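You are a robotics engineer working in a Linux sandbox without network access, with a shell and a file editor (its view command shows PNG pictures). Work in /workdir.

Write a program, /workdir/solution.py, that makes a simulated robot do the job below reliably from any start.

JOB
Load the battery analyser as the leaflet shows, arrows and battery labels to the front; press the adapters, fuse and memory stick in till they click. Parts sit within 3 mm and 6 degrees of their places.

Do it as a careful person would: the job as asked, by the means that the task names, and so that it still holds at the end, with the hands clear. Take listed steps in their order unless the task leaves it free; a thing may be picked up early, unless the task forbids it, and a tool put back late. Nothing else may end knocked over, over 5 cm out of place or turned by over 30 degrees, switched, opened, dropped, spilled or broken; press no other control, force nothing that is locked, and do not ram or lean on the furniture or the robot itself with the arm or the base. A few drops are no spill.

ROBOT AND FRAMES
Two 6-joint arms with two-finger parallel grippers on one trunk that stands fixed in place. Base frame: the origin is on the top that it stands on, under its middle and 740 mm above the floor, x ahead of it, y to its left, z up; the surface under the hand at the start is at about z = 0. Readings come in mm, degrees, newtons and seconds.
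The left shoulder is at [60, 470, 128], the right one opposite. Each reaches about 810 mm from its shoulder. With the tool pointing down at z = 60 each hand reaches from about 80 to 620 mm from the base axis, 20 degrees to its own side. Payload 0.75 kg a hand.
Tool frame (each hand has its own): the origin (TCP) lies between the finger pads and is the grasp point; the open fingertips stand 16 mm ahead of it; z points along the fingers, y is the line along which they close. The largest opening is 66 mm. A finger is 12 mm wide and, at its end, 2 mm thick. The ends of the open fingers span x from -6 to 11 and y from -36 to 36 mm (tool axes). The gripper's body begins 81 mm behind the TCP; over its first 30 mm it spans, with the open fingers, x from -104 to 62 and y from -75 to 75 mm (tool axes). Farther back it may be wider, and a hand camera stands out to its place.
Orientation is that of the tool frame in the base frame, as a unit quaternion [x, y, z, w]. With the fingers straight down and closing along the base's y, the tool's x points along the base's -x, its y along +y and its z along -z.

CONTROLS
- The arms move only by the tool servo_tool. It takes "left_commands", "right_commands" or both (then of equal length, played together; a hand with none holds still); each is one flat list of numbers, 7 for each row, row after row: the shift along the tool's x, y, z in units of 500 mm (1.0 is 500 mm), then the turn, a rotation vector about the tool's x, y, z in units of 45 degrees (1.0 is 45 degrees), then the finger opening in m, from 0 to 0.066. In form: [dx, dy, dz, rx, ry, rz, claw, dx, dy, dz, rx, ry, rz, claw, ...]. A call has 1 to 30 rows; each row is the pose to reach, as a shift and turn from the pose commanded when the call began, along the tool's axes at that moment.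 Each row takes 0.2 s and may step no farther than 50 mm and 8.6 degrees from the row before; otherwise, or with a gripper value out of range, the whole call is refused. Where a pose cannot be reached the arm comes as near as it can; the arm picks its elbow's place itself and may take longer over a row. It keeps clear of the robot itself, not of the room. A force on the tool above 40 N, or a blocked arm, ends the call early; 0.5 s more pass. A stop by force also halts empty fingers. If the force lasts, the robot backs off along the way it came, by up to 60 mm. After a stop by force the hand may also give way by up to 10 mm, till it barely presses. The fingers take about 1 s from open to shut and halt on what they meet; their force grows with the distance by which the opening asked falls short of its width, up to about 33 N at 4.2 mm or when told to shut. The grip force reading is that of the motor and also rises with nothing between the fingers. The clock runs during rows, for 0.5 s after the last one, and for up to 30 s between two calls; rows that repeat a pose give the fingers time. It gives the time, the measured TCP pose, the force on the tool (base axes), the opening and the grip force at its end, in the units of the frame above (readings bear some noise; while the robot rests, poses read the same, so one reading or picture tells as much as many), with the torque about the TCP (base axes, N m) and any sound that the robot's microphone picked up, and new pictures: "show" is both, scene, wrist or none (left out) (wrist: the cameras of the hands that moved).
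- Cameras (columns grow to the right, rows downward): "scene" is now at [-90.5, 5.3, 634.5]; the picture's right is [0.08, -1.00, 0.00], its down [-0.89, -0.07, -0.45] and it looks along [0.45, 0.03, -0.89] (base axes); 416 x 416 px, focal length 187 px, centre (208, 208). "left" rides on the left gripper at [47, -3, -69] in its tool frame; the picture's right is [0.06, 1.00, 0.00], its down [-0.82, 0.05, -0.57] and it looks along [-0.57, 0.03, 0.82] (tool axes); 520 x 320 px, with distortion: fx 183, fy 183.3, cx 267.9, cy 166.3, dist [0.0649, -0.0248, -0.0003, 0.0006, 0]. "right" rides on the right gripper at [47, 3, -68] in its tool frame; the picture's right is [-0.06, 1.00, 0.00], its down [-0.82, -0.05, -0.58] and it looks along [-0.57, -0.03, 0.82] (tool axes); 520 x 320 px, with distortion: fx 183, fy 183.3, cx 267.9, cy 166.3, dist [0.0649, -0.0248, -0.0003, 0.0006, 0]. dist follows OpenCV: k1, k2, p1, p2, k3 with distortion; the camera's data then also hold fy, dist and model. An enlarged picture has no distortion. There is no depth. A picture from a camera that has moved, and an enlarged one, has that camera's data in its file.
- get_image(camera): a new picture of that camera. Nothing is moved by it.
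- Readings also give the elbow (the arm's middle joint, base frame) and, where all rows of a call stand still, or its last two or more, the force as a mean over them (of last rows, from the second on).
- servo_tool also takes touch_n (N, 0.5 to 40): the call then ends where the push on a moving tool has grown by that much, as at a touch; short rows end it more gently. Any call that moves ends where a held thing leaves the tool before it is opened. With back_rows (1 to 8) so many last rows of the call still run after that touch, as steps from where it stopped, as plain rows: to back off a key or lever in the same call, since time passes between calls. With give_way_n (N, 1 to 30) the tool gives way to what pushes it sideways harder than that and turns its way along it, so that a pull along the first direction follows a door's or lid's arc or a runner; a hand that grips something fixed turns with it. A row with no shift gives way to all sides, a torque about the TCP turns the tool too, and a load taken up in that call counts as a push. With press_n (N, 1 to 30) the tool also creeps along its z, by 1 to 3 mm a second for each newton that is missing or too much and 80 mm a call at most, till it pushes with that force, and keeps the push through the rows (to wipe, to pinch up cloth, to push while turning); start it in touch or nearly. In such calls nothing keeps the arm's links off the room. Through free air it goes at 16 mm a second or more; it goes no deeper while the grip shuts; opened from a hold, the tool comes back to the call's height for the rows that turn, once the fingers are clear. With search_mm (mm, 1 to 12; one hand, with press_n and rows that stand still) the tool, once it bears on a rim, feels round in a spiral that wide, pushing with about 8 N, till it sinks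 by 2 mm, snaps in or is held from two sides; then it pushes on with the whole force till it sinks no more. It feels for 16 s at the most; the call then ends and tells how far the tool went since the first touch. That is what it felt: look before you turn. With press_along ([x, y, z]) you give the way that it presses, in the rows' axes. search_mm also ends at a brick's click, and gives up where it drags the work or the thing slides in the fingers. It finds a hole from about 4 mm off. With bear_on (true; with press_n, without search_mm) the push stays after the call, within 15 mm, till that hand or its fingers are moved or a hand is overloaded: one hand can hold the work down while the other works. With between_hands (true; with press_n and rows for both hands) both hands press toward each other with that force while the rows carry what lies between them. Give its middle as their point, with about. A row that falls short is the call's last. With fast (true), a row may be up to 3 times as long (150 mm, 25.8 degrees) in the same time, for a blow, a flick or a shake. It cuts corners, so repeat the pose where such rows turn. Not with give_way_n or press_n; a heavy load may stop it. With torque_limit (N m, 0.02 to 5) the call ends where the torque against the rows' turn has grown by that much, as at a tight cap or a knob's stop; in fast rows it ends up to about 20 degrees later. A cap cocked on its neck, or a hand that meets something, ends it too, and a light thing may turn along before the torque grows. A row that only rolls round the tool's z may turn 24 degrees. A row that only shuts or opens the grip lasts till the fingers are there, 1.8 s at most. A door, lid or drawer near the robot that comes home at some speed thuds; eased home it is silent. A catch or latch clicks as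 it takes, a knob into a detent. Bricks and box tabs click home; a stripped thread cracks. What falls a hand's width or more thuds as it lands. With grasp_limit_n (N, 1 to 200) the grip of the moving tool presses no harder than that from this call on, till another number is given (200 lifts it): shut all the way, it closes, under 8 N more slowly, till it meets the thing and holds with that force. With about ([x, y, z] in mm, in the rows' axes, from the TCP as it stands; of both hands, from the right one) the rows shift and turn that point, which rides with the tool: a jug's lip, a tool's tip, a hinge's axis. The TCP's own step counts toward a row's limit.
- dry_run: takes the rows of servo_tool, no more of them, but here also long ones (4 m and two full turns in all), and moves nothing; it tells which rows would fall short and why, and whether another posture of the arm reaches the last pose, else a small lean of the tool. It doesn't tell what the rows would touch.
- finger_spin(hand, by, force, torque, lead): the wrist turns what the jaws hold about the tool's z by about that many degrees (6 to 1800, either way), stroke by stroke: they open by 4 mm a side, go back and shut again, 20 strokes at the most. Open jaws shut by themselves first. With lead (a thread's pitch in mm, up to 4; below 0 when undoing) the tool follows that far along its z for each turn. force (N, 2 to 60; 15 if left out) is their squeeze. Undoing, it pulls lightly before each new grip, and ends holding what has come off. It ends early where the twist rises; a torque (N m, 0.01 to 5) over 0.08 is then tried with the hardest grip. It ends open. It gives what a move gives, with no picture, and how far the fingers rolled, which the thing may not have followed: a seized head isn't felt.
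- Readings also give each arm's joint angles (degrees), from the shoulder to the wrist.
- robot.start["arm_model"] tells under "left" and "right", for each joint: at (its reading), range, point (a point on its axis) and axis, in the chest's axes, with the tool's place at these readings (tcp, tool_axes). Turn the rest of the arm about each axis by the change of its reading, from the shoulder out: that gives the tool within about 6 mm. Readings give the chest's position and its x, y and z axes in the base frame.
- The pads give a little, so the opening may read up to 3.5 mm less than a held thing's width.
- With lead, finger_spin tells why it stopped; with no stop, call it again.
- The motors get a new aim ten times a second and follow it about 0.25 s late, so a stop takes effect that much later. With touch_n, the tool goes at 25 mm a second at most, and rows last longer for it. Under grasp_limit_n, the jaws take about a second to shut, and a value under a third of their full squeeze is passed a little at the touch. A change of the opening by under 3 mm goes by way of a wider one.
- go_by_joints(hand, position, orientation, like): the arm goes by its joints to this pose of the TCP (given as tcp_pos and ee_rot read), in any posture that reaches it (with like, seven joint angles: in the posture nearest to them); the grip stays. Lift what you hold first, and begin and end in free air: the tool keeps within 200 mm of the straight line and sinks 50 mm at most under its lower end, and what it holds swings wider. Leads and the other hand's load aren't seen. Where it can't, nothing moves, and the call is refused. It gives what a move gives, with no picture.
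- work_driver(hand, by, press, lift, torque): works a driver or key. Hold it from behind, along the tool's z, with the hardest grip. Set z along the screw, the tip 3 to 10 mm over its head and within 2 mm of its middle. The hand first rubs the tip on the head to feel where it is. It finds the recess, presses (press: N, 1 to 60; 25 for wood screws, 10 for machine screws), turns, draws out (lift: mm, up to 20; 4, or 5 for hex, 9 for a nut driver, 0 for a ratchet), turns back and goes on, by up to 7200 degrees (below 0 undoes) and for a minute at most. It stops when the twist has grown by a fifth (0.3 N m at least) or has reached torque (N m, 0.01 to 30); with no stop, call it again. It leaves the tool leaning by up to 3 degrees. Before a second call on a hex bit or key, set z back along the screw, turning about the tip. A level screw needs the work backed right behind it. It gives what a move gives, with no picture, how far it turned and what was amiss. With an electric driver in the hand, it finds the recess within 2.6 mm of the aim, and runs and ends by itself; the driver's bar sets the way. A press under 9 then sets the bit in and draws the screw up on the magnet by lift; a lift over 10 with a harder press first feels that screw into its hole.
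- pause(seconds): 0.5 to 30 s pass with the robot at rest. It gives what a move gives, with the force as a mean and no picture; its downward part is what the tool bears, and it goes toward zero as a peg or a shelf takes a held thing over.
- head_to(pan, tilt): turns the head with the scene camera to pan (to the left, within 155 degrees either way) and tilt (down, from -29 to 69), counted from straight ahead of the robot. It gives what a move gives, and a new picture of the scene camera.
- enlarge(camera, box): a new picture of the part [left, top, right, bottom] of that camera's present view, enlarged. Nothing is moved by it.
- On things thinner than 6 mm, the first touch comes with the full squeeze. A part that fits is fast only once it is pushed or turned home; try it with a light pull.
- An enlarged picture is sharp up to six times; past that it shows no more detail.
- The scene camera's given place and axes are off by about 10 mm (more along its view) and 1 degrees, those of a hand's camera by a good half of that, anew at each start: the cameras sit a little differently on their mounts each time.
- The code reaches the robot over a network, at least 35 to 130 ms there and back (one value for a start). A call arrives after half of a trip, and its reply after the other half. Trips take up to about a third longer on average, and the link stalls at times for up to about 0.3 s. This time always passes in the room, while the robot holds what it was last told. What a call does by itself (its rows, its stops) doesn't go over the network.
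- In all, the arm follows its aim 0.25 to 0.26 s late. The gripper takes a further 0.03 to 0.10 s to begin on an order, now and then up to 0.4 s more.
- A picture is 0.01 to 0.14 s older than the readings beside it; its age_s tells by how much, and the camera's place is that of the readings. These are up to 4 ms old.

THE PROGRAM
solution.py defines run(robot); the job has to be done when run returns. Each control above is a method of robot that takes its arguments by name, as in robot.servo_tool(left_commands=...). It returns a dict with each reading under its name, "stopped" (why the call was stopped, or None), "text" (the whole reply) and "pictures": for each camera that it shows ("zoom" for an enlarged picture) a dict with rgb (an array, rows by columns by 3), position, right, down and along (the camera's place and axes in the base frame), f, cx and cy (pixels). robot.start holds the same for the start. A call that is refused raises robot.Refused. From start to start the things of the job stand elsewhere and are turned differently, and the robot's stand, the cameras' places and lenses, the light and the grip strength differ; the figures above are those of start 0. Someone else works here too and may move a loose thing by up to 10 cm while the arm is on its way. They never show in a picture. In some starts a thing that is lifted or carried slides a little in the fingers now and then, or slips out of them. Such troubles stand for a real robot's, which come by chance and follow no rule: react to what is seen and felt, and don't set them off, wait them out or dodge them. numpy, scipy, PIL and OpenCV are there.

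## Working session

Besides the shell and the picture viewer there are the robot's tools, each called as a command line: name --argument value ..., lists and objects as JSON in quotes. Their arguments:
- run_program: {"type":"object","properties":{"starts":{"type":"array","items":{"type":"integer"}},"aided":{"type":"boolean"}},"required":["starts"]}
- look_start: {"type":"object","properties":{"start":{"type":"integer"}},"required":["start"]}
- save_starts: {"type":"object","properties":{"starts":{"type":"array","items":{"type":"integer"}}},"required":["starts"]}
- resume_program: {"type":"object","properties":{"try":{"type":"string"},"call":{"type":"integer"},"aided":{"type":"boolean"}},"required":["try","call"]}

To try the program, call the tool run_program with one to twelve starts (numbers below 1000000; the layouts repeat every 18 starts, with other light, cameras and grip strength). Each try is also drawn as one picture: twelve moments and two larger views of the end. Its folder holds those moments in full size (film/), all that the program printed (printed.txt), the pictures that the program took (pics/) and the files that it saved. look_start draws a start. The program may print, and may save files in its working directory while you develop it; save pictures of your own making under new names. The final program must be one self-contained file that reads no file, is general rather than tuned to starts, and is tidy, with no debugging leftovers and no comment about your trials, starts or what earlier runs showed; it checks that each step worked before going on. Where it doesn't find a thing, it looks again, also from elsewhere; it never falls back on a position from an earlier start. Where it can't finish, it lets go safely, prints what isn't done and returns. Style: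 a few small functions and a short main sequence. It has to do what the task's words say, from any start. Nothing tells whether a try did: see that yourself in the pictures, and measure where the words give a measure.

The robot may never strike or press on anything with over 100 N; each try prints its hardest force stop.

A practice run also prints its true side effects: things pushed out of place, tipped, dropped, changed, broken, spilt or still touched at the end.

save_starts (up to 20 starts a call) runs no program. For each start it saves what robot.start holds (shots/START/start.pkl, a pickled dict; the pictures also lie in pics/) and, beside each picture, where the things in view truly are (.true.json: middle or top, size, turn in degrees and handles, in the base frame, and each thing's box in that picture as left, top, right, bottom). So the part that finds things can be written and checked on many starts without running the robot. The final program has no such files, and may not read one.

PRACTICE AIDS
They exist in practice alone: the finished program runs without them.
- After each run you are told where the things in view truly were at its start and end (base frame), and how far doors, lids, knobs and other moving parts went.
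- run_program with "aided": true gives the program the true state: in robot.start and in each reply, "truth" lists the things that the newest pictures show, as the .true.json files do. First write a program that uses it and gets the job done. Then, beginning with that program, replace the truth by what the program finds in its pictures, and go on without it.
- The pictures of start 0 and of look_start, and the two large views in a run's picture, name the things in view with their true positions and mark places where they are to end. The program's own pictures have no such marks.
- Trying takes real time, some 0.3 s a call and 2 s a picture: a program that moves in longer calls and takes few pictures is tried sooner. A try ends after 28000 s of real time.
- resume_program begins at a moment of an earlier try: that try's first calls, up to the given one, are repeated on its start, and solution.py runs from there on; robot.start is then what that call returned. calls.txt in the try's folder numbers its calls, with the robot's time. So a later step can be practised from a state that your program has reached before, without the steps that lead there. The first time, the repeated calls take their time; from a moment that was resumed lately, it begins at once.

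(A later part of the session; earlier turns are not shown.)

```bash
cd /workdir; cat src/g_* src/h_* src/i_*
```

```text
# ---------------------------------------------------------------- finding the parts

FACES = [pose(), turn(X, 180), turn(X, 90), turn(X, -90), turn(Y, 90), turn(Y, -90)]
SHIFTS = np.pad(grid(span(0.5, 0.1), span(0.5, 0.1)), ((0, 0), (0, 4)))      # in parts of a part's size
TILTS = grid(span(3, 3), span(3, 3), [0], span(12, 6), span(12, 6), [0])
LOOSE = np.array([20, 20, 3, 6, 6, 10])      # the doubt in the rough pose of a loose part
STANDING = np.array([3, 3, 1.5, 3, 3, 4])    # the doubt in the pose of a part that was seen before
SEATED = np.array([1.2, 1.2, 1, 1.5, 1.5, 1.5])
SEEN, SURE = 0.42, 0.68                    # the qualities from which a part counts as made out, and beyond doubt


def resting_poses(part, view, spot, solids):
    """The poses in which the part would rest on a level surface with its middle in line with this spot."""
    ray, levels, poses = spot - view.eye, np.arange(ADAPTER_TOP, -1, -2), []
    for face in FACES:
        height = np.abs(face[2, :3]) @ part.size / 2
        middles = view.eye + np.outer((levels + height - view.eye[2]) / ray[2], ray)
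        under, over = (clearance(middles[:, None] + (gap - height) * Z, solids) for gap in (-0.7, 1.3))
        for middle in middles[(under < 0) & (over > 0) | (levels == 0) & ~((under < 0) & (over > 0)).any()]:
            poses += list(pose(middle) @ turn(Z, np.arange(0, 360, 15)) @ face @ inv(part.middle))
    return poses


def striking_spots(view, part, before, screens):
    """Where on the table the part's colour stands out most, from a view taken before or from its surroundings."""
    now, coarse = view.colours(TABLE), TABLE[1::3, 1::3]
    shown = np.float32(view.shows(coarse.reshape(-1, 3), screens)).reshape(coarse.shape[:2])
    shown = cv2.resize(cv2.erode(shown, np.ones((2, 2))), now.shape[1::-1])
    if before:
        change = np.abs(now - before.colours(TABLE)).max(-1)
    else:
        change = np.abs(now - np.median(now[shown >= shown.max()], axis=0)).max(-1)
        on_board = (np.abs(TABLE[..., :2]) < [128, 378]).all(-1)
        change = np.where(on_board, np.minimum(change, np.abs(now - 1).max(-1)), change)
    cues = np.clip(change / 0.2 - 0.5, 0, 1), likeness(now, part.colour, 0.7, 0.45) ** 2
    scores = np.prod([cv2.GaussianBlur(cue * shown, (0, 0), np.median(part.size) / 9) for cue in cues], 0)
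    peaks = (scores == cv2.dilate(scores, np.ones((11, 11)))) & (scores > 0.015)
    return TABLE[peaks][np.argsort(-scores[peaks])][:6]


def sighting_of(bench, part, views):
    return Sighting(part, views, np.concatenate([ANALYSER.solids, bench.furniture[:1], bench.screens(but=part)]))


def turned_over(part, T):
    return T @ part.middle @ turn(np.eye(3), 180) @ inv(part.middle)


def identify(bench, sighting, spot):
    """The best fit of a part near a spot, whichever way it lies."""
    part, view, solids = sighting.part, sighting.views[0], bench.obstacles(but=sighting.part)
    found = sighting.best(resting_poses(part, view, spot, solids), LOOSE, SHIFTS * np.median(part.size))
    found = max(found, sighting.best([found.pose], LOOSE, TILTS), key=evidence)
    found = max(found, *(sighting.refine(T, LOOSE) for T in turned_over(part, found.pose)), key=evidence)
    slides = np.outer(span(15, 0.5), unit((found.pose @ part.middle)[:3, 3] - view.eye))
    gaps = clearance(apply(found.pose, part.shape.skin[::3, :3]) + slides[:, None], solids)
    return sighting.refine(pose(slides[(np.abs(gaps) + 0.1 * norm(slides, axis=1)).argmin()]) @ found.pose, STANDING)


def recognise(bench, part, view, before=None):
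    """Looks for a part anywhere in a view, and sets its pose if it is there."""
    screens = np.concatenate([bench.furniture, bench.screens(but=part), NOTHING if before else ANALYSER.solids])
    sighting, fits = sighting_of(bench, part, [view]), []
    for spot in striking_spots(view, part, before, screens):
        fits.append(identify(bench, sighting, spot))
        if fits[-1].quality > SURE:
            break
    fits = [found for found in fits if found.quality > SEEN]
    if fits:
        part.pose, part.loose = max(fits, key=evidence).pose, True


def confirm(bench, part, view):
    """Gives the part up as lost, unless the view shows it where it is believed to be."""
    found = sighting_of(bench, part, [view]).refine(part.pose, STANDING)
    if found.quality < SEEN or distance(found.pose, part.pose) > 5:
        part.pose = None


def survey(bench):
    """Takes the arms out of the way, checks each part where it should be, and looks for those that are not."""
    for arm in bench.arms:
        park(bench, arm)
    view = bench.look_down(TABLE[::20, ::20], 104)
    for part in bench.parts:
        if part.pose is None and part.holder:
            part.pose, part.loose = part.holder.pose, False
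        if part.pose is not None:
            confirm(bench, part, view)
    for before, part in itertools.product([bench.first_view, None] if bench.first_view else [None], bench.parts):
        if part.pose is None:
            recognise(bench, part, view, before)
    bench.first_view = bench.first_view or view


def sweep(bench, part):
    """Looks for a part with the hands' cameras, where the scene camera cannot see."""
    for arm in bench.arms:
        side = np.sign(SHOULDERS[arm.side][1])
        for x, y in ((40, 110), (90, 330), (-150, 130), (-90, 480), (-330, 200)):
            tool = pose((x, side * y, 170)) @ turn(X, -side * 25 * (y < 120)) @ turn(Z, -side * 90) @ DOWN
            if joint_room(arm.solve(tool)) > 0:
                with suppress(Setback):
                    travel(bench, arm, tool)
                    recognise(bench, part, bench.look(arm))
            if part.pose is not None:
                return
        park(bench, arm)
    raise Setback("it is not found")


# ---------------------------------------------------------------- planning

Move = namedtuple("Move", "arm grasp width seat")


def travel(bench, arm, tool):
    """Goes to a tool pose by the joints, in the lowest arc that keeps well clear of everything."""
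    start, joints, obstacles = arm.joints, arm.solve(tool), bench.obstacles()
    points = np.vstack([gripper_points(opening)[::3] for opening in (arm.width, max(arm.width, arm.opening))])
    if arm.held:
        points = np.vstack([points, apply(arm.grip, arm.held.shape.skin[::7, :3])])
    shares, best = np.linspace(0, 1, 61)[:, None], None
    for arc in (0, 3, 6, 10, 15, 22, 30):
        dense = start + (joints - start) * (3 - 2 * shares) * shares ** 2
        dense[:, 1] -= arc * np.sin(np.pi * shares[:, 0]) ** 0.8
        tools = arm.tool_at(dense)
        way = np.r_[0, np.cumsum(distance(tools[:-1], tools[1:], 240))]
        marks = np.linspace(0, way[-1], int(way[-1] / 24) + 2)
        path = np.stack([np.interp(marks, way, angles) for angles in dense.T], 1)
        gaps = np.array([clearance(apply(T, points), obstacles) for T in arm.tool_at(path)])
        wanted = np.minimum(30, np.minimum(gaps[0] + 0.2 * marks, gaps[-1] + 0.2 * (way[-1] - marks)))
        lack = (wanted - gaps).max()
        if best is None or lack < best[0]:
            best = lack, gaps[1:].min() - min(gaps[0], 0), path
        if lack < 3:
            break
    if best[1] < -3.5:
        raise Setback(f"the {arm.side} arm finds no free way")
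    arm.follow(best[2][1:])
    if way[-1] > 100:
        arm.trim = np.zeros(6)


def park(bench, arm):
    tool = pose(arm.guess[:3] + [270, -np.sign(SHOULDERS[arm.side][1]) * 50, 150]) @ DOWN
    if distance(arm.tool, tool) > 25:
        travel(bench, arm, tool)


def grasps(part):
    """Tool poses in the part's frame, and the widths that they close on."""
    choices = grid((0, 1), span(180, 5)[1:], (0, 180), (0, -20, 20) if part.size[1] > 55 else (0,))
    wide, lean, flip, aside = choices[choices[:, 0] * choices[:, 3] == 0].T
    height = np.where(np.abs(lean) <= 135, part.size[2] - min(10, 0.29 * part.size[2] + 1.5), part.size[2] / 2 + 4)
    off_table = wide * max(0, 7.5 - part.size[0] / 2) * np.clip(2 * np.sin(np.radians(lean)), -1, 1)
    leaning = pose(np.c_[off_table, aside, height], np.where(wide[:, None], Y, X) * lean[:, None])
    return leaning @ turn(Z, flip + 90 * (1 - wide)) @ DOWN @ inv(PINCH), part.size[wide.astype(int)]


def jaw_gap(width):
    return min(width + 14, OPEN)


def reach_costs(arm, tools):
    """How awkward it is to take or leave a part at these tool poses; those that were tried in vain cost more."""
    costs = np.full(len(tools), np.inf)
    lean = np.degrees(np.arccos(np.clip(-tools[:, 2, 2], -1, 1)))
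    fair = lean < 62
    if fair.any():
        room = joint_room(arm.solve(np.stack([tools[fair], tools[fair] @ BACK_OFF, LIFT @ tools[fair]]))).min(0)
        tries = sum(np.exp(-(distance(tools[fair], tool, 60) / 20) ** 2) for tool in arm.tried)
        costs[fair] = (lean[fair] / 30) ** 2 + np.where(room > 0, 3 * np.exp(-np.abs(room) / 8), np.inf)
        costs[fair] += 2.5 * np.maximum(tries - 1, 0)
    return costs


def crowding(bench, arm, tool, points, obstacles, allowance):
    """The cost of how near the open gripper comes to things, at a grasp and on its ways there and back."""
    ways = [tool @ pose(-back * Z) for back in (0, 15, 30, 45)] + [pose(up * Z) @ tool for up in (15, 35)]
    gap = min(clearance(apply(T, points), obstacles) for T in ways) + allowance
    if gap < -3.5 or clearance(apply(tool, points), bench.stand) < 80 and not arm.may_reach(tool):
        return np.inf
    return 0.5 * np.exp(-gap / 2) + 2 * max(-gap, 0)


def spare_seats(bench, part):
    """Where a part may be set down to be taken anew: in its holder, or on free and level spots."""
    spots = TABLE[5::10, 5:155:10].reshape(-1, 3).copy()
    outside = (np.abs(spots[:, :2]) - [120, 370]).max(1)
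    spots[outside > 0, 2] = 0
    room = clearance(spots[:, None] + 20 * Z, np.concatenate([ANALYSER.solids, bench.furniture, bench.things(part)]))
    scores = np.where((room > 55) & (np.abs(outside) > 42), np.minimum(room, 100) - 0.2 * norm(spots, axis=1), -np.inf)
    seats = [part.holder._replace(pose=part.holder.pose @ turn(Z, yaw)) for yaw in (0, 180) if part.holder]
    for spot, face in itertools.product(spots[best_apart(scores, spots, 150, 6)], FACES):
        height = np.abs(face[2, :3]) @ part.size
        if height < 4 * part.size.min():
            poses = pose(spot + Z * height / 2) @ turn(Z, np.arange(0, 360, 30)) @ face @ inv(part.middle)
            seats += [Seat(T) for T in poses]
    return seats


def first_move(bench, part, seats, tolls):
    """The cost and the first move of the cheapest way from where the part is, by the seats, to one without toll."""
    (tools, widths), carrier = grasps(part), bench.carrier()
    if carrier:
        tools, widths = np.concatenate([inv(carrier.grip)[None], tools]), np.r_[carrier.width + 1, widths]
    aside = np.abs((tools @ PINCH)[:, 1, 3])
    flaws = 0.5 * (widths > part.size[0] + 5) + aside / 30
    points = {width: gripper_points(jaw_gap(width)) for width in set(widths)}
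    obstacles = bench.obstacles(but=part)
    places = [pose() if carrier else part.pose] + [each.pose for each in seats]
    costs = np.array([np.concatenate([reach_costs(arm, T @ tools) + flaws for arm in bench.arms]) for T in places])
    costs[1:] += np.outer([each.depth > 0 for each in seats], np.tile((aside / 6) ** 2, 2))
    tolls, checked = np.r_[np.inf, tolls], set()
    if carrier:
        in_hand = bench.arms.index(carrier) * len(tools)
        costs[0], costs[0, in_hand], checked = np.inf, 0, {(0, in_hand)}
    while True:
        rest = [np.where(tolls == 0, 0, np.inf)]
        for _ in range(3):
            onward = (costs + rest[-1][:, None]).min(0)
            rest.append(np.minimum(rest[-1], (costs + onward).min(1) + tolls))
        total, here, steps = (costs[0] + costs + rest[-1][:, None]).min(), 0, []
        if np.isinf(total):
            return total, None
        while not steps or tolls[here] > 0:
            there, choice = np.unravel_index((costs[here] + costs + rest.pop()[:, None]).argmin(), costs.shape)
            steps += [(here, choice), (there, choice)]
            here = there
        if checked.issuperset(steps):
            there, (side, g) = steps[1][0], divmod(steps[1][1], len(tools))
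            return total, Move(bench.arms[side], tools[g], widths[g], seats[there - 1])
        for place, choice in set(steps) - checked:
            side, g = divmod(choice, len(tools))
            costs[place, choice] += crowding(bench, bench.arms[side], places[place] @ tools[g], points[widths[g]],
                                             obstacles, allowance=2 if carrier and g == 0 else 0)
        checked.update(steps)


def plan(bench, part, goals):
    """The next move: straight to one of the goals if that is easy, else perhaps by way of a spare seat."""
    cost, move = first_move(bench, part, goals, [0] * len(goals))
    if cost > 7:
        spare = spare_seats(bench, part)
        tolls = [0] * len(goals) + [2.5 if each.depth else 3.5 for each in spare]
        cost, move = first_move(bench, part, goals + spare, tolls)
    if move is None:
        raise Setback("no grasp leads to its place")
    return move


# ---------------------------------------------------------------- picking and placing

NUDGES = np.insert(grid(span(10, 2), span(10, 2), span(6, 6), span(6, 6)), [3, 3], 0, axis=1)
SLIDES = np.insert(grid(span(9, 1.5), span(12, 1.5), span(20, 4)), [1, 2, 3], 0, axis=1)
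IN_HAND = np.array([2, 0.7, 2, 2, 4, 1.5])      # the doubt in how a part sits in the fingers, in the tool's axes


def close_look(bench, arm, point):
    """The view of a hand's camera, enlarged round a point."""
    return bench.zoom(bench.look(arm), arm.side, point, (260, 160))


def look_at(bench, arm, part, first):
    """Refines a standing part's pose with the hand's camera; at first sight it may prove to lie another way."""
    middle = (part.pose @ part.middle)[:3, 3]
    sighting = sighting_of(bench, part, [close_look(bench, arm, middle)])
    found = sighting.refine(part.pose, STANDING if part.loose else SEATED)
    if part.loose and first:
        found = unless(found, sighting.best([part.pose], STANDING * 2, NUDGES), 1.0)
        turned = (sighting.refine(T, STANDING) for T in turned_over(part, found.pose))
        found = unless(found, max(turned, key=evidence), 1.2)
        if found.quality < SURE:
            found = unless(found, identify(bench, sighting, middle), 1.3)
    elif found.quality < SURE:
        found = unless(found, sighting.best([part.pose], STANDING, NUDGES / 3), 1.4)
    if found.quality < SEEN:
        raise Setback("it is not where it was seen")
    part.pose = found.pose


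def pick(bench, part, move):
    """Takes the part and lifts it, unless it proves to lie so differently that it needs a new plan."""
    arm, planned = move.arm, part.pose
    arm.tried.append(planned @ move.grasp)
    arm.opening = jaw_gap(move.width)
    travel(bench, arm, planned @ move.grasp @ BACK_OFF)
    look_at(bench, arm, part, first=True)
    if distance(planned, part.pose) > 5 or part.done:
        return
    arm.settle(part.pose @ move.grasp @ pose(-22 * Z), arm.tool[:3, 2], within=2.0)
    look_at(bench, arm, part, first=False)
    arm.settle(part.pose @ move.grasp @ pose(-17 * Z), arm.tool[:3, 2], within=1.0)
    arm.go(part.pose @ move.grasp, step=4.0)
    arm.set_fingers(0.0)
    arm.held, arm.grip, part.pose, part.home = part, inv(move.grasp), None, False
    if not arm.grips():
        raise Setback("the fingers did not close on it")
    arm.go(LIFT @ arm.tool, step=6.0)


def look_in_hand(bench, arm, first):
    """Measures how the part sits in the fingers; at first sight it may prove to be turned over."""
    part = arm.held
    middle = (arm.tool @ arm.grip @ part.middle)[:3, 3]
    sighting = sighting_of(bench, part, [close_look(bench, arm, middle), bench.look_down(middle, 70)])
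    held, pivot = arm.tool @ arm.grip, arm.tool @ PINCH
    found = sighting.refine(held, IN_HAND if first else IN_HAND / 2, pivot)
    found = unless(found, sighting.best([held], IN_HAND * 2, SLIDES, pivot), 1.2)
    if found.quality < SEEN:
        found = unless(found, sighting.best([held], IN_HAND * 4, SLIDES * 2, pivot), 1.3)
    if first and part.loose:
        turned = (sighting.refine(T, IN_HAND, pivot) for T in turned_over(part, found.pose))
        found = unless(found, max(turned, key=evidence), 1.3)
    if not arm.grips():
        raise Setback("it has slipped out")
    if found.quality > SEEN:
        arm.grip = inv(arm.tool) @ found.pose


def line_up(bench, arm, seat):
    """Brings the part just over its seat; says whether it still sits in the fingers as planned."""
    planned, over = arm.grip, pose(Z * (seat.depth + 4)) @ seat.pose
    travel(bench, arm, pose(18 * Z) @ over @ inv(arm.grip))
    arm.settle(pose(14 * Z) @ over @ inv(arm.grip), -Z, arm.grip, within=3.0)
    look_in_hand(bench, arm, first=True)
    for _ in range(5):
        if distance(planned, arm.grip) > 6:
            return False
        arm.settle(over @ inv(arm.grip), -Z, arm.grip)
        look_in_hand(bench, arm, first=False)
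        error = twist(inv(over) @ arm.tool @ arm.grip)
        if not seat.depth or norm(error[:2]) < 0.8 and norm(error[3:]) < 2:
            break
    return True


def sink(arm, seat):
    """Lowers the part into its seat, feeling for the opening if need be; one that latches is pressed till it clicks."""
    def short():
        return (arm.tool @ arm.grip)[2, 3] - seat.pose[2, 3]

    if not seat.depth:
        return arm.go(seat.pose @ inv(arm.grip), step=1.5)
    clicked = arm.press(5, 2.4)
    if short() > (seat.depth - 2.5 if seat.clicks else 5):
        clicked |= arm.press(9, 2, search_mm=3)
    if seat.clicks:
        home = clicked or arm.press(20, 2) or arm.press(20, 2, search_mm=3) or arm.press(27, 2)
    elif home := short() < 5:
        arm.press(18, 1.6)
    arm.press(1, 1)
    if not home:
        raise Setback("it does not go home")


def place(bench, part, move):
    """Puts the part in its seat, lets go and sees whether it stands there."""
    arm, seat = move.arm, move.seat
    arm.tried.append(seat.pose @ move.grasp)
    if not line_up(bench, arm, seat):
        return
    sink(arm, seat)
    arm.set_fingers(jaw_gap(move.width))
    arm.held, part.pose, part.loose, part.home = None, seat.pose, not seat.depth, True
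    arm.go(arm.tool @ BACK_OFF, step=8.0)
    look_at(bench, arm, part, first=True)
    if part.done:
        part.pose = seat.pose
        if not seat.clicks:
            park(bench, arm)
            confirm(bench, part, bench.look_down((seat.pose @ part.middle)[:3, 3], 104))
        if not part.done:
            raise Setback("it does not stand in its place")


def draw_back(bench, arm):
    """Lifts a hand away from whatever it is near; if it has lost hold of its part, it opens first."""
    if arm.held and not arm.grips():
        arm.held = None
        arm.set_fingers(min(arm.width + 12, OPEN))
    if clearance(apply(arm.tool, gripper_points(arm.width)), bench.obstacles()) < 70:
        arm.go(LIFT @ arm.tool, step=5.0)


# ---------------------------------------------------------------- the job

MOST_TRIES = 30      # for one part


def take_stock(bench):
    """Draws the hands back and, unless one still holds a part, looks over the whole bench."""
    for arm in bench.arms:
        draw_back(bench, arm)
    if not bench.carrier():
        survey(bench)


def advance(bench, part, goals):
    """Makes the next move on a part's way to one of the goals."""
    if part.pose is None and not bench.carrier():
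        return sweep(bench, part)
    move = plan(bench, part, goals)
    for arm in bench.arms:
        if arm is not move.arm:
            park(bench, arm)
    (place if move.arm.held else pick)(bench, part, move)


def load(bench):
    """Works through the leaflet's steps till a look over the bench shows all in place, or one will not work."""
    tries, going_well = Counter(), False
    while tries[part := bench.next_part()] < MOST_TRIES:
        tries[part] += 1
        try:
            if part and going_well:
                advance(bench, part, part.goals)
            else:
                take_stock(bench)
                if not bench.next_part():
                    return
            going_well = True
        except Setback as setback:
            print(f"{part.name}: {setback}" if part else setback)
            going_well = False


def let_go(bench, arm):
    """Sets down what a hand still holds, on a spare seat or else straight below it, and takes the hand clear."""
    for _ in range(3):
        with suppress(Setback):
            draw_back(bench, arm)
            if arm.held:
                advance(bench, arm.held, spare_seats(bench, arm.held))
    with suppress(Setback):
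        if arm.held:
            for _ in range(3):
                arm.press(2, 6)
            arm.held = None
            arm.set_fingers(min(arm.width + 12, OPEN))
            draw_back(bench, arm)
        park(bench, arm)


def run(robot):
    bench = Bench(robot)
    try:
        get_ready(bench)
        load(bench)
    except Setback as setback:
        print(setback)
    for arm in bench.arms:
        let_go(bench, arm)
    undone = [part.name for part in bench.parts if not part.done]
    print("not done: " + ", ".join(undone) if undone else "the analyser is loaded")
```

```bash
cd /workdir; cat dev/mk.sh dev/dbg.py dev/ed.py dev/p.sh dev/v.py dev/t13.py dev/t7.py dev/lib.py
```

```text
#!/bin/bash
cd /workdir
if [ "$1" = dbg ]; then cat src/[a-y]_*.py dev/dbg.py > solution.py; else cat src/[a-y]_*.py > solution.py; fi
python3 -c "import ast;ast.parse(open('solution.py').read())" && wc -l solution.py


# ================= debugging wrappers (never part of the final program)
import pickle, time, traceback
np.set_printoptions(precision=1, suppress=True, linewidth=200)
LOG, FITS, QUAL, PLAYS, NOTES = [], [], [], [], []
class Spy:
    def __init__(s, robot): s.r = robot; s.start = robot.start; s.Refused = robot.Refused; s.n = 0; s.truth = {}; s.last = None; s.t = 0; s.note(robot.start)
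    def note(s, reply):
        s.fresh = {t['name']: t for t in reply.get('truth') or []}; s.truth.update(s.fresh); s.t = reply.get('time_s', s.t)
    def __getattr__(s, name):
        def call(**kw):
            s.n += 1
            try: reply = getattr(s.r, name)(**kw)
            except s.r.Refused as e:
                print('REFUSED', s.n, name, e); raise
            s.note(reply); s.last = reply
            LOG.append((name, kw, {k: v for k, v in reply.items() if k != 'pictures'}))
            if name == 'servo_tool':
                side = 'left' if 'left_commands' in kw else 'right'
                extra = [l for l in reply['text'].split('\n') if not l.startswith(('time_s', 'left', 'right', 'chest', 'head', 'truth', 'stops so far', 'stopped'))]
                opts = {k: v for k, v in kw.items() if 'commands' not in k and k != 'press_along'}
                if opts or extra or reply['stopped']:
                    print(f'   #{s.n}', side, opts, 'F', reply[side + '_force'], 'w', reply[side + '_grip_width'], (reply['stopped'] or '')[28:100], extra)
            return reply
        return call
def true_pose(spy, name):
    t = spy.truth[name]; a = spy.truth['battery analyser']['centre']
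    return pose(np.array(t['centre']) - [a[0], a[1], 0], Z * (t['yaw'] + 90))
def tell(part, T):
    if T is None: return 'None'
    s = f'{twist(T @ part.middle)}'
    if part.name in SPY.truth and 'battery analyser' in SPY.truth: s += f" true {twist(true_pose(SPY, part.name))[[0, 1, 2, 5]]} tilt {SPY.truth[part.name]['tilt']}"
    return s
_search = search
def search(views, shape, T, pivot, sigma, others, twists, blur):
    f = _search(views, shape, T, pivot, sigma, others, twists, blur); QUAL.append(f'a{f.quality:.2f}'); return f
_best, _refine, DEPTH = Sighting.best, Sighting.refine, []
def best(self, guesses, sigma, twists, pivot=None):
    DEPTH.append(1); f = _best(self, guesses, sigma, twists, pivot); DEPTH.pop()
    return keep_fit(self, f, 'b', guesses, sigma, twists, pivot)
def refine(self, T, sigma, pivot=None, start=np.zeros(6)):
    f = _refine(self, T, sigma, pivot, start)
    return f if DEPTH else keep_fit(self, f, '', [T], sigma, None, pivot)
Sighting.refine = refine
def keep_fit(self, f, tag, guesses, sigma, twists, pivot):
    QUAL.append(f'{tag}{f.quality:.2f}/{f.extent:.0f}'.replace('0.', '.'))
    FITS.append(dict(n=SPY.n, part=self.part.name, views=[keep_view(v) for v in self.views], guesses=np.array(guesses), sigma=sigma, pivot=pivot, others=self.others, pose=f.pose, quality=f.quality, extent=f.extent,
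                     truth=(true_pose(SPY, self.part.name), SPY.truth[self.part.name]['tilt']) if self.part.name in SPY.truth else None))
    return f
Sighting.best = best
VIEWS = []
def keep_view(v):
    if not hasattr(v, 'index'):
        v.index = len(VIEWS); VIEWS.append(dict(jpg=cv2.imencode('.jpg', v.raw.clip(0, 255).astype('uint8'), [cv2.IMWRITE_JPEG_QUALITY, 95])[1], **{k: getattr(v, k) for k in ('camera', 'grey', 'size', 'focal', 'centre', 'lens')}))
    return v.index
_vinit = View.__init__
def _vi(self, picture, *a): _vinit(self, picture, *a); self.raw = picture['rgb']
View.__init__ = _vi
def wrap(name, after):
    inner = globals()[name]
    def outer(*a, **k):
        QUAL.clear(); out = 'raised'
        try: out = inner(*a, **k)
        finally: after(out, *a)
        return out
    globals()[name] = outer
def q(): return ' '.join(QUAL)
wrap('look_at', lambda o, b, arm, part, *r: print(f' #{SPY.n} look_at', q(), tell(part, part.pose)))
wrap('look_in_hand', lambda o, b, arm, *r: print(f' #{SPY.n} in_hand', q(), tell(arm.held, arm.tool @ arm.grip), 'w', arm.width))
def _plan(m, b, part, goals):
    if m == 'raised': return
    here = part.pose if part.pose is not None else m.arm.tool @ m.arm.grip
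    print(f'#{SPY.n} t={SPY.t:.0f} PLAN', part.name, m.arm.side, 'w', m.width, 'z', (here @ m.grasp)[:3, 2].round(2).tolist(), '->', twist(m.seat.pose), 'z', (m.seat.pose @ m.grasp)[:3, 2].round(2).tolist(), 'q', m.arm.solve(m.seat.pose @ m.grasp).round())
wrap('plan', _plan)
wrap('calibrate', lambda o, b, arm: print(f'#{SPY.n} calibrate', arm.side, q(), arm.model, twist(arm.mount)))
wrap('find_camera_mount', lambda o, b, arm: print(f'#{SPY.n} mount', q(), o))
wrap('find_analyser', lambda o, b, pan: print(f'#{SPY.n} analyser', q(), b.arms[0].guess[:3] - SHOULDERS['left']))
def _survey(o, b):
    print(f'#{SPY.n} t={SPY.t:.0f} survey', q())
    for p in b.parts:
        if not p.done: print('     ', p.name, tell(p, p.pose))
wrap('survey', _survey)
_play = Arm.play
def _p(self, path, **o):
    a = (self.side, self.joints.copy(), self.sense.copy(), np.array(path), o); r = _play(self, path, **o); PLAYS.append((SPY.n, *a, self.joints.copy(), r['stopped']))
    if o and self.held: print('      part at', tell(self.held, self.tool @ self.grip))
    return r
Arm.play = _p
_settle = Arm.settle
def _s(self, target, onward, point=PINCH, within=0.6):
    n = SPY.n; _settle(self, target, onward, point, within)
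    if within < 0.7: print(f'   settle x{SPY.n - n}', ((self.tool - target) @ point)[:3, 3])
Arm.settle = _s
_binit = Bench.__init__
def _b(self, robot):
    global BENCH; BENCH = self; _binit(self, robot)
Bench.__init__ = _b
SETBACKS = []
def _sb(self, text): SETBACKS.append(f'#{SPY.n} {text}'); Exception.__init__(self, text)
Setback.__init__ = _sb
_run = run
def run(robot):
    global SPY
    SPY = Spy(robot); t0 = time.process_time()
    try: _run(SPY)
    except Exception: traceback.print_exc(file=__import__('sys').stdout)
    finally:
        pickle.dump(dict(log=LOG, fits=FITS, plays=PLAYS, views=VIEWS), open('data.pkl', 'wb'))
        print(' ' * 2000 + f'\nEND calls {SPY.n} t {SPY.t:.0f} cpu {time.process_time() - t0:.0f} setbacks {SETBACKS} not done {[p.name for p in BENCH.parts if not p.done]}')
def sub(p,a,b,n=1):
    p='/workdir/'+p if '/' in p else __import__('glob').glob(f'/workdir/src/{p}_*.py')[0]
    s=open(p).read(); assert s.count(a)>=1,(p,a); open(p,'w').write(s.replace(a,b) if n==0 else s.replace(a,b,n))
#!/bin/bash
# p.sh RUN FROM TO : the printed lines between two call numbers
awk -v a=$2 -v b=$3 '{ if (match($0,/#[0-9]+/)) n=substr($0,RSTART+1,RLENGTH-1)+0; if (n>=a && n<=b) print }' /workdir/runs/$1/printed.txt | grep -v "^      [a-z]* \(battery\|adapter\|fuse\|stick\) \[" | sed 's/  */ /g; s/\[ /[/g' | cut -c1-${4:-150}
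exec(open('/workdir/dev/show.py').read().split("if __name__")[0])
# v.py run:n[:k] ... ; draws the fit, refined by the present code
ims=[]; cache={}
for a in sys.argv[1:]:
    run,n,*k=a.split(':'); d=cache.setdefault(run,None) or cache.update({run:load_run(run)}) or cache[run]
    f=[f for f in d['fits'] if f['n']==int(n)][int(k[0]) if k else 0]; p=PARTS[f['part']]
    for i in f['views']:
        v=view_of(d,i); s=Sighting(p,[v],f['others']); s.close=view_of(d,f['views'][0]).eye[2]<400
        e=fit([v],p.shape,f['pose'],f['pose'],np.full(6,.01),f['others'],reaches=(2,))
        print(a,p.name,'px/mm %.1f'%v.pixels_per_mm(f['pose'][:3,3]),'edge %.2f ext %.0f'%(e.quality,e.extent),'col',s.colours(f['pose'],pose()[None])[:,0])
    ims+=tile(d,f,half=max(p.size)*.75,px=350)
sheet(ims,'/workdir/view/a.png',4)
exec(open('/workdir/dev/show.py').read().split("if __name__")[0])
d=load_run(sys.argv[1]); lo,hi=map(int,sys.argv[2:4]); name=sys.argv[4]; side=sys.argv[5] if len(sys.argv)>5 else 'left'
for n,(c,kw,r) in enumerate(d['log'],1):
    if lo<=n<=hi and c=='servo_tool':
        t=[t for t in r.get('truth') or [] if name in t['name']]
        print(n,r.get('time_s'),'w',r[side+'_grip_width'],'ff',r[side+'_finger_force'],'F',r[side+'_force'],'tcp',r[side+'_tcp_pos'],[(x['centre'],x['yaw'],x['tilt']) for x in t])
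exec(open('/workdir/dev/lib.py').read())
# planner on the true layouts
class R:
    def __init__(s,n): s.start=pickle.load(open(f'shots/{n}/start.pkl','rb'))
def may_reach(s,tool):
    P=apply(tool,gripper_points(54)); r=norm(P[:,:2]-s.model[:2],axis=1); return (r>np.where(P[:,2]<85,122,110)).all()
Arm.may_reach=may_reach
def setup(n):
    b=Bench(R(n)); tr={}
    for f in glob.glob(f'shots/{n}/pics/*.true.json'): tr.update({t['name']:t for t in json.load(open(f))['things']})
    a=np.array(tr['battery analyser']['centre'])*[1,1,0]; L=tr['analyser leaflet']
    for arm in b.arms: arm.model=arm.guess=arm.guess+np.r_[-a,np.zeros(6)]
    b.furniture=join(moved(pose(np.array(L['centre'])*[1,1,0]-a,Z*(L['yaw']+90))@pose((-96.5,0,0)),LEAFLET),moved(pose(-a),STAND),WALLS).solids
    b.stand=moved(pose(-a),STAND).solids
    for p in b.parts:
        t=tr[p.name]; face=pose()
        if t['tilt']>80: face=turn(Y,90) if t['foot_top_z'][1]-t['foot_top_z'][0]<12 else turn(X,90)
        p.pose=pose(np.array(t['centre'])-a,Z*(t['yaw']+90))@face@inv(p.middle)
    return b
_fm=first_move
def first_move(*a):
    global COST; COST,m=_fm(*a); return COST,m
def lean(T): return int(round(np.degrees(np.arccos(-T[2,2].clip(-1,1)))))
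def solve_part(b,p):
    s=''
    for k in range(4):
        t=time.time()
        try: m=plan(b,p,p.goals)
        except Setback as e: s+=' FAIL'; break
        goal=any(np.allclose(m.seat.pose,g.pose) for g in p.goals)
        s+=f" {m.arm.side[0]}{m.width:.0f}:{lean(p.pose@m.grasp)}>{lean(m.seat.pose@m.grasp)}c{COST:.1f}"+('' if goal else f"[{'holder' if m.seat.depth else (m.seat.pose@p.middle)[:3,3].round()} {time.time()-t:.0f}s]"); p.pose=m.seat.pose
        if goal: break
    p.pose=p.goals[0].pose; return s
if __name__=='__main__':
  for n in map(int,sys.argv[1:]):
    b=setup(n); print(n,' |'.join(solve_part(b,p) for p in b.parts),flush=True)
import glob,sys,pickle,time,json,os
sys.path.insert(0,'/workdir/dev')
from mont import mont
for _f in sorted(glob.glob('/workdir/src/[a-y]_*.py')): exec(compile(open(_f).read(),_f,'exec'))
np.set_printoptions(precision=2,suppress=True,linewidth=200)
def draw(view,shape,others=NOTHING,scale=2,img=None,col=(0,255,0),gamma=.7):
    if img is None: img=cv2.resize((255*(view.image/255.)**gamma).astype('uint8'),None,fx=scale,fy=scale,interpolation=cv2.INTER_CUBIC)
    line=outline(view,shape,others)
    if len(line.points)>0:
        off,tr,_,_=match(view,line,pose(),3)
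        for p,o,w in zip(view.project(line.points),off,tr/line.weight):
            cv2.circle(img,tuple(np.round(((p+.5)*scale-.5)*16).astype(int)),14,col if abs(o)<1 and w>.3 else (255,0,255),-1,cv2.LINE_AA,4)
    return img
def crop(img,view,P,half,scale):
    u,v=(view.project(np.array(P,float))*scale).astype(int); h=int(half*view.pixels_per_mm(np.array(P,float))*scale)
    pad=np.pad(img,((h+2000,h+2000),(h+2000,h+2000),(0,0))) if not(h<u<img.shape[1]-h and h<v<img.shape[0]-h) else None
    if pad is None: return img[v-h:v+h,u-h:u+h]
    u=int(np.clip(u,-2000,img.shape[1]+1999)); v=int(np.clip(v,-2000,img.shape[0]+1999))
    return pad[v+2000:v+2000+2*h,u+2000:u+2000+2*h].copy()
```

```bash
cd /workdir; cat dev/show.py; tail -c 900 runs/018_start14/printed.txt; dev/p.sh 018_start14 195 260 200
```

```text
exec(open('/workdir/dev/lib.py').read())
# show.py RUN [call numbers...]: the fits of a run
def load_run(run):
    d=pickle.load(open(glob.glob(f'/workdir/runs/{run}*/data.pkl')[0],'rb')); return d
def view_of(d,i):
    r=d['views'][i]; v=View(dict(rgb=cv2.imdecode(r['jpg'],1),f=1,cx=0,cy=0),r['camera'],r['grey'])
    v.focal,v.centre,v.lens=r['focal'],r['centre'],r['lens']; return v
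PARTS={p.name:p for p in leaflet_steps()}
def tile(d,f,T=None,half=55,px=330):
    out=[];p=PARTS[f['part']];T=f['pose'] if T is None else T
    for i in f['views']:
        v=view_of(d,i); c=(T@p.middle)[:3,3]; sc=float(np.clip(px/2/half/v.pixels_per_mm(c),0.5,5))
        im=draw(v,moved(T,p.shape),f['others'],scale=sc)
        im=cv2.resize(crop(im,v,c,half,sc),(px,px))
        cv2.putText(im,f"#{f['n']} {f['quality']:.2f}",(4,16),0,.5,(255,255,0),1); out.append(im)
    return out
def sheet(ims,name,cols=4):
    ims=ims+[np.zeros_like(ims[0])]*(-len(ims)%cols)
    cv2.imwrite(name,np.vstack([np.hstack(ims[i:i+cols]) for i in range(0,len(ims),cols)])[...,::-1])
if __name__=='__main__':
    d=load_run(sys.argv[1]); ns=list(map(int,sys.argv[2:])); ims=[]
    for n in ns:
        fs=[f for f in d['fits'] if f['n']==n]
        for f in fs[:2]: ims+=tile(d,f)
    sheet(ims,'/workdir/view/a.png')
                                                                                                                                       
END calls 700 t 972 cpu 201 setbacks ['#215 a move was refused: row 1 steps farther than a row can; nothing moved', '#589 it does not go home', '#631 it is not where it was seen', '#652 it is not where it was seen', '#689 no grasp leads to its place', '#690 no grasp leads to its place', '#691 no grasp leads to its place', '#692 no grasp leads to its place', '#692 no grasp leads to its place', '#692 no grasp leads to its place', '#692 no grasp leads to its place', '#692 no grasp leads to its place', '#692 no grasp leads to its place', '#692 no grasp leads to its place', '#692 no grasp leads to its place', '#692 no grasp leads to its place', '#692 no grasp leads to its place', '#692 no grasp leads to its place'] not done ['orange battery', 'memory stick']
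 #196 look_at a0.90 .99/56 [-0.1 -235.3 35.7 0.1 0.2 0. ] true [0. -235. 36. 0.] tilt 0
 #200 look_at a0.86 .90/44 [-0.1 -235.2 35.6 0.4 0.3 0. ] true [0. -235. 36. 0.] tilt 0
#204 t=297 PLAN white battery right w 5.6 z [-0.01, 0.71, -0.71] -> [-22. 112.5 72. 0. 0. 0. ] z [-0.0, 0.71, -0.71] q [59. 48. 44. 27. 52. 141.]
 #211 in_hand a0.56 .67/135 b.67/135 [-19.7 109.2 126.2 -0.4 -0.3 0.3] true [-19. 110. 126. 0.] tilt 1 w 4.6
REFUSED 215 servo_tool row 1 steps farther than a row can; nothing moved
white battery: a move was refused: row 1 steps farther than a row can; nothing moved
#216 t=314 PLAN white battery right w 5.6 z [-0.0, 0.71, -0.7] -> [-22. 112.5 72. 0. 0. 0. ] z [-0.0, 0.71, -0.7] q [59. 49. 43. 28. 53. 141.]
 #222 in_hand a0.65 .64/136 b.64/136 [-24.5 111.3 135.7 0.7 -0. 0.7] true [-23. 112. 135. 0.] tilt 1 w 4.6
 settle x4 [0.1 -0.1 -1.3]
 #230 in_hand a0.63 .68/134 b.67/132 [-21.7 112.5 118.9 -0.2 0.4 0. ] true [-20. 113. 118. -1.] tilt 2 w 4.6
 #231 right {'press_n': 5} F [9.4, 11.7, 8.3] w 4.6 []
 part at [-21.5 112.9 115.3 1. -0.1 -0.3] true [-20. 114. 114. -1.] tilt 2
 #232 right {'press_n': 9, 'search_mm': 3} F [-6.3, -9.8, -1.9] w 4.6 d): it sank and bears again, or is held from two sides; the commanded po ['the right tool went since the first touch: [-1.3, -0.4,
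 part at [-22. 113. 100.6 3.9 -0.9 -0.3] true [-21. 113. 100. -1.] tilt 0
 #233 right {'press_n': 18} F [0.9, -1.7, 16.8] w 4.7 []
 part at [-20.6 115.6 100.4 6.4 -1.4 -0.8] true [-21. 114. 100. -1.] tilt 2
 #234 right {'press_n': 1} F [-8.8, -14.2, 4.9] w 4.6 []
 part at [-21.8 115.7 100.8 5.8 -1.7 -0.6] true [-21. 114. 101. -1.] tilt 2
 #239 look_at a0.79 .95/62 [-22.2 112.8 99.4 -0.1 0.1 0.4] true [-21. 113. 100. -1.] tilt 1
#243 t=351 PLAN black battery right w 6.0 z [-0.0, 0.5, -0.87] -> [-22. 37.5 72. 0. 0. 0. ] z [-0.0, 0.5, -0.87] q [57. 39. 53. 17. 65. 145.]
 #246 look_at a0.97 .85/50 [-74.8 -320.3 41. 0.2 0.1 1.2] true [-75. -320. 41. 0.] tilt 0
 #250 look_at a0.92 .81/43 [-74.8 -320.2 40.8 0. 0.1 1. ] true [-75. -320. 41. 0.] tilt 0
#254 t=366 PLAN black battery right w 5.6 z [-0.02, 0.5, -0.87] -> [-22. 37.5 72. 0. 0. 0. ] z [-0.0, 0.5, -0.87] q [57. 40. 52. 17. 66. 145.]
END calls 700 t 972 cpu 201 setbacks ['#215 a move was refused: row 1 steps farther than a row can; nothing moved', '#589 it does not go home', '#631 it is not where it was seen', '#652 it is not wher
```

```bash
cd /workdir; dev/p.sh 018_start14 400 760 190
```

```text
#459 t=544 PLAN blade fuse right w 28.6 z [0.1, -0.04, -0.99] -> [-222.1 -296. 4.5 110.4 -29.6 110.4] z [0.08, -0.04, -1.0] q [69. -5. 140. -7. 47. -74.]
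 #463 look_at a0.91 .76/63 b.73/64 .15/64 .15/64 .75/64 [140.6 -279.7 5.2 114.2 -17.8 120.2] true [140. -279. 5. -18.] tilt 90
 #468 look_at a0.93 .88/65 [141. -279.5 5.6 112.7 -18.3 121.9] true [140. -279. 5. -18.] tilt 90
#517 t=585 PLAN blade fuse right w 29.0 z [0.15, -0.05, -0.99] -> [-222.1 -296. 4.5 110.4 -29.6 110.4] z [0.08, -0.04, -1.0] q [69. -5. 141. -7. 47. -74.]
 #523 in_hand a0.00 .60/62 b.60/62 .16/59 .16/59 .60/62 [-209.4 -302.9 23.6 109. -28.4 111.2] true [-211. -303. 23. -30.] tilt 95 w 28.0
 settle x3 [0.1 -0.2 0.7]
 #530 in_hand a0.00 .60/62 b.61/62 [-209.9 -303.2 9.3 110.2 -29.6 110.4] true [-211. -303. 9. -30.] tilt 96 w 28.0
 #535 look_at a0.00 .82/64 b.83/64 .19/64 .19/64 .84/64 [-210. -302.6 4.4 109.7 -29. 111.7] true [-211. -303. 5. -30.] tilt 90
#551 t=624 PLAN blade fuse right w 28.6 z [-0.55, 0.31, -0.78] -> [75. -320. 8. 0. 0. 180.] z [0.77, -0.0, -0.64] q [42. 13. 131. -99. 33. 132.]
 #555 look_at a0.81 .70/65 b.73/65 .15/67 .15/67 .72/65 [-210.9 -301.7 4.2 103.3 -26.6 116.1] true [-211. -303. 5. -30.] tilt 90
 #559 look_at a0.00 .70/65 [-210.8 -301.8 3.8 100.8 -28.2 118. ] true [-211. -303. 5. -30.] tilt 90
#565 t=657 PLAN blade fuse right w 28.8 z [-0.45, 0.27, -0.85] -> [48. -85. 60. 0. 0. 180.] z [0.77, -0.0, -0.64] q [66. 32. 84. -59. 57. 99.]
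 #572 in_hand a0.95 .57/46 b.62/42 .16/58 .16/58 .62/42 [47.6 -84.2 105.9 -1.2 0.8 -179.4] true [48. -84. 106. -1.] tilt 9 w 27.8
 settle x7 [-0.4 0.2 -0.3]
 #583 in_hand a0.84 .65/42 b.66/42 [48.1 -84.7 87.7 0.4 -0.6 179.3] true [49. -85. 88. -2.] tilt 9 w 27.8
 #584 right {'press_n': 5} F [4.9, 1.7, 7.0] w 27.8 []
 part at [48. -85.2 87. 0.6 -0.3 179.2] true [49. -85. 87. -2.] tilt 9
 #585 right {'press_n': 9, 'search_mm': 3} F [-3.8, -13.9, 10.0] w 27.8 ['the right tool went since the first touch: [6.4, -5.6, -4.5]']
 part at [54.3 -91.5 82.3 0.4 0.1 175.3] true [55. -92. 83. -6.] tilt 9
 #586 right {'press_n': 20} F [-0.7, -6.0, 21.3] w 27.8 []
 part at [57.5 -87. 82. -1.3 -0.3 176.4] true [58. -87. 82. -5.] tilt 7
 #587 right {'press_n': 20, 'search_mm': 3} F [3.2, -8.4, 12.1] w 27.8 ['the right tool went since the first touch: [-1.7, 4.3, -2.5]']
 part at [55.9 -82.4 79.4 -0.4 0.2 178.9] true [58. -82. 80. -1.] tilt 0
 #588 right {'press_n': 27} F [0.0, -5.6, 31.2] w 27.8 []
 part at [57.2 -79.1 80.4 2.3 -1.1 -179.4] true [59. -79. 81. 0.] tilt 1
 #589 right {'press_n': 1} F [9.2, -0.1, 4.1] w 27.8 []
 part at [55.7 -81.4 78.9 -0.4 0.4 179.5] true [57. -81. 79. -1.] tilt 0
blade fuse: it does not go home
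#591 t=727 PLAN blade fuse right w 28.8 z [0.77, -0.02, -0.63] -> [48. -85. 60. 0. 0. 180.] z [0.77, -0.0, -0.64] q [66. 33. 84. -59. 57. 100.]
 #597 in_hand a0.92 .48/42 b.56/47 .12/60 .12/60 .56/47 [47.6 -83.8 105.2 -19.2 0.6 178.2] true [50. -85. 105. 0.] tilt 4 w 27.8
#597 t=730 PLAN blade fuse right w 28.8 z [0.79, -0.02, -0.62] -> [48. -85. 60. 0. 0. 180.] z [0.64, -0.0, -0.77] q [62. 32. 79. -41. 58. 84.]
 #603 in_hand a0.97 .57/55 b.57/55 .11/69 .11/69 .57/55 [49.6 -83.6 108.3 -0.5 2.6 -178.6] true [51. -84. 108. 1.] tilt 8 w 27.8
 settle x7 [0.3 -1.5 -1.8]
 #614 in_hand a0.93 .66/47 b.66/47 [48. -86.3 86.7 0. 0.4 179.9] true [49. -87. 86. 0.] tilt 7 w 27.8
 settle x5 [-0. 0. -0.4]
 #623 in_hand a0.93 .66/47 b.66/47 [48.1 -84.7 87.5 0.6 0.1 -179.8] true [50. -85. 87. 0.] tilt 7 w 27.8
 #624 right {'press_n': 5} F [-3.6, -3.0, 8.8] w 27.8 []
 part at [47.9 -84.5 80.5 0.9 0. -179.7] true [50. -85. 80. 0.] tilt 7
 #625 right {'press_n': 20} F [-7.4, -7.3, 23.6] w 27.8 []
 part at [50.9 -84.2 76.1 3.1 0.9 -179.6] true [51. -85. 77. 0.] tilt 17
 #626 right {'press_n': 20, 'search_mm': 3} F [-0.5, -0.7, -0.3] w 27.8 d): it sank and bears again, or is held from two sides; the commanded po ['the right tool went since the first touch: 
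 part at [48.2 -84.2 72.9 3.5 1.2 -176.7] true [50. -85. 74. 2.] tilt 9
 #627 right {'press_n': 1} F [-0.7, 1.5, 5.4] w 27.8 []
 part at [48.1 -84.1 73. 3.6 1.3 -176.7] true [50. -85. 74. 2.] tilt 9
 #631 look_at a0.82 .04/38 b.04/38 [48. -85. 74. 0. 0. 180.] true [49. -85. 74. 1.] tilt 5
blade fuse: it is not where it was seen
#642 t=785 survey .69/62 .72/59 .86/70 .66/60 .65/59 .73/86 .77/50 .32/66 .72/25 .82/20
 orange battery None
#648 t=807 PLAN orange battery right w 6.0 z [0.1, 0.12, -0.99] -> [-22. -112.5 72. 0. 0. 0. ] z [0.0, 0.09, -1.0] q [54. 28. 69. 3. 82. -35.]
 #652 look_at a0.48 .04/48 b.06/48 .04/47 .04/47 .04/47 b.21/93 b.20/88 .15/86 .15/64 .15/64 .23/65 [-10.4 -155.6 84.9 2. -5.6 0.3] true [-28. -112. 105. 0.] tilt 10
orange battery: it is not where it was seen
#663 t=844 survey .69/62 .72/59 .86/70 .47/83 .65/59 .73/86 .77/50 .02/79 .72/25 .82/20
 orange battery None
#669 t=866 PLAN orange battery left w 6.0 z [0.16, -0.6, -0.79] -> [-22. -112.5 72. 0. 0. 0. ] z [0.0, -0.77, -0.64] q [-52. 26. 87. -54. 35. -107.]
 #672 look_at a0.68 .74/77 b.85/75 .85/73 .85/73 .85/73 [-29.8 -112.1 111.9 -13. 118.1 130. ] true [-28. -112. 105. 0.] tilt 10
 #676 look_at a0.74 .83/79 [-29.7 -113. 112.8 -12.1 119. 128.4] true [-28. -112. 105. 0.] tilt 10
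#682 t=900 PLAN orange battery left w 5.9 z [0.14, -0.57, -0.81] -> [-22. -112.5 72. 0. 0. 0. ] z [0.0, -0.77, -0.64] q [-52. 26. 86. -52. 36. -108.]
 #689 in_hand a0.86 .29/163 b.31/153 b.33/201 .37/200 .43/132 .43/132 [-21.9 -127.4 126.5 -2.3 -8.2 179.5] true [-23. -120. 137. 174.] tilt 85 w 4.9
orange battery: no grasp leads to its place
orange battery: no grasp leads to its place
orange battery: no grasp leads to its place
orange battery: no grasp leads to its place
orange battery: no grasp leads to its place
orange battery: no grasp leads to its place
orange battery: no grasp leads to its place
orange battery: no grasp leads to its place
orange battery: no grasp leads to its place
orange battery: no grasp leads to its place
orange battery: no grasp leads to its place
 #693 left {'press_n': 2} F [1.2, -0.9, 3.5] w 4.9 []
 part at [-18.6 -128.6 177.9 -4.1 -6.1 179.7] true [-20. -121. 189. 164.] tilt 86
 #694 left {'press_n': 2} F [0.4, 1.0, 3.5] w 4.9 []
 part at [-20.1 -130.1 132.2 -4. -5.9 179.5] true [-22. -122. 143. 164.] tilt 86
 #695 left {'press_n': 2} F [2.2, -0.9, 7.1] w 4.9 []
 part at [-20.8 -131.3 125.1 -3.9 -5. 179.2] true [-23. -124. 136. 162.] tilt 87
not done: orange battery, memory stick
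 
```

```bash
cd /workdir; python3 dev/v.py 018_start14:555:1 018_start14:559 018_start14:583 018_start14:623 018_start14:631 018_start14:672:1
```

```text
018_start14:555:1 blade fuse px/mm 2.6 edge 0.68 ext 65 col [0.88 0.  ]
018_start14:559 blade fuse px/mm 3.2 edge 0.70 ext 65 col [0.83 0.01]
018_start14:583 blade fuse px/mm 3.9 edge 0.81 ext 46 col [0.8  0.05]
018_start14:583 blade fuse px/mm 1.7 edge 0.00 ext 0 col [0. 0.]
018_start14:623 blade fuse px/mm 3.8 edge 0.89 ext 47 col [0.82 0.03]
018_start14:623 blade fuse px/mm 1.7 edge 0.00 ext 0 col [0. 0.]
018_start14:631 blade fuse px/mm 2.7 edge 0.08 ext 38 col [0. 0.]
018_start14:672:1 orange battery px/mm 2.1 edge 0.77 ext 75 col [0.87 0.  ]
```

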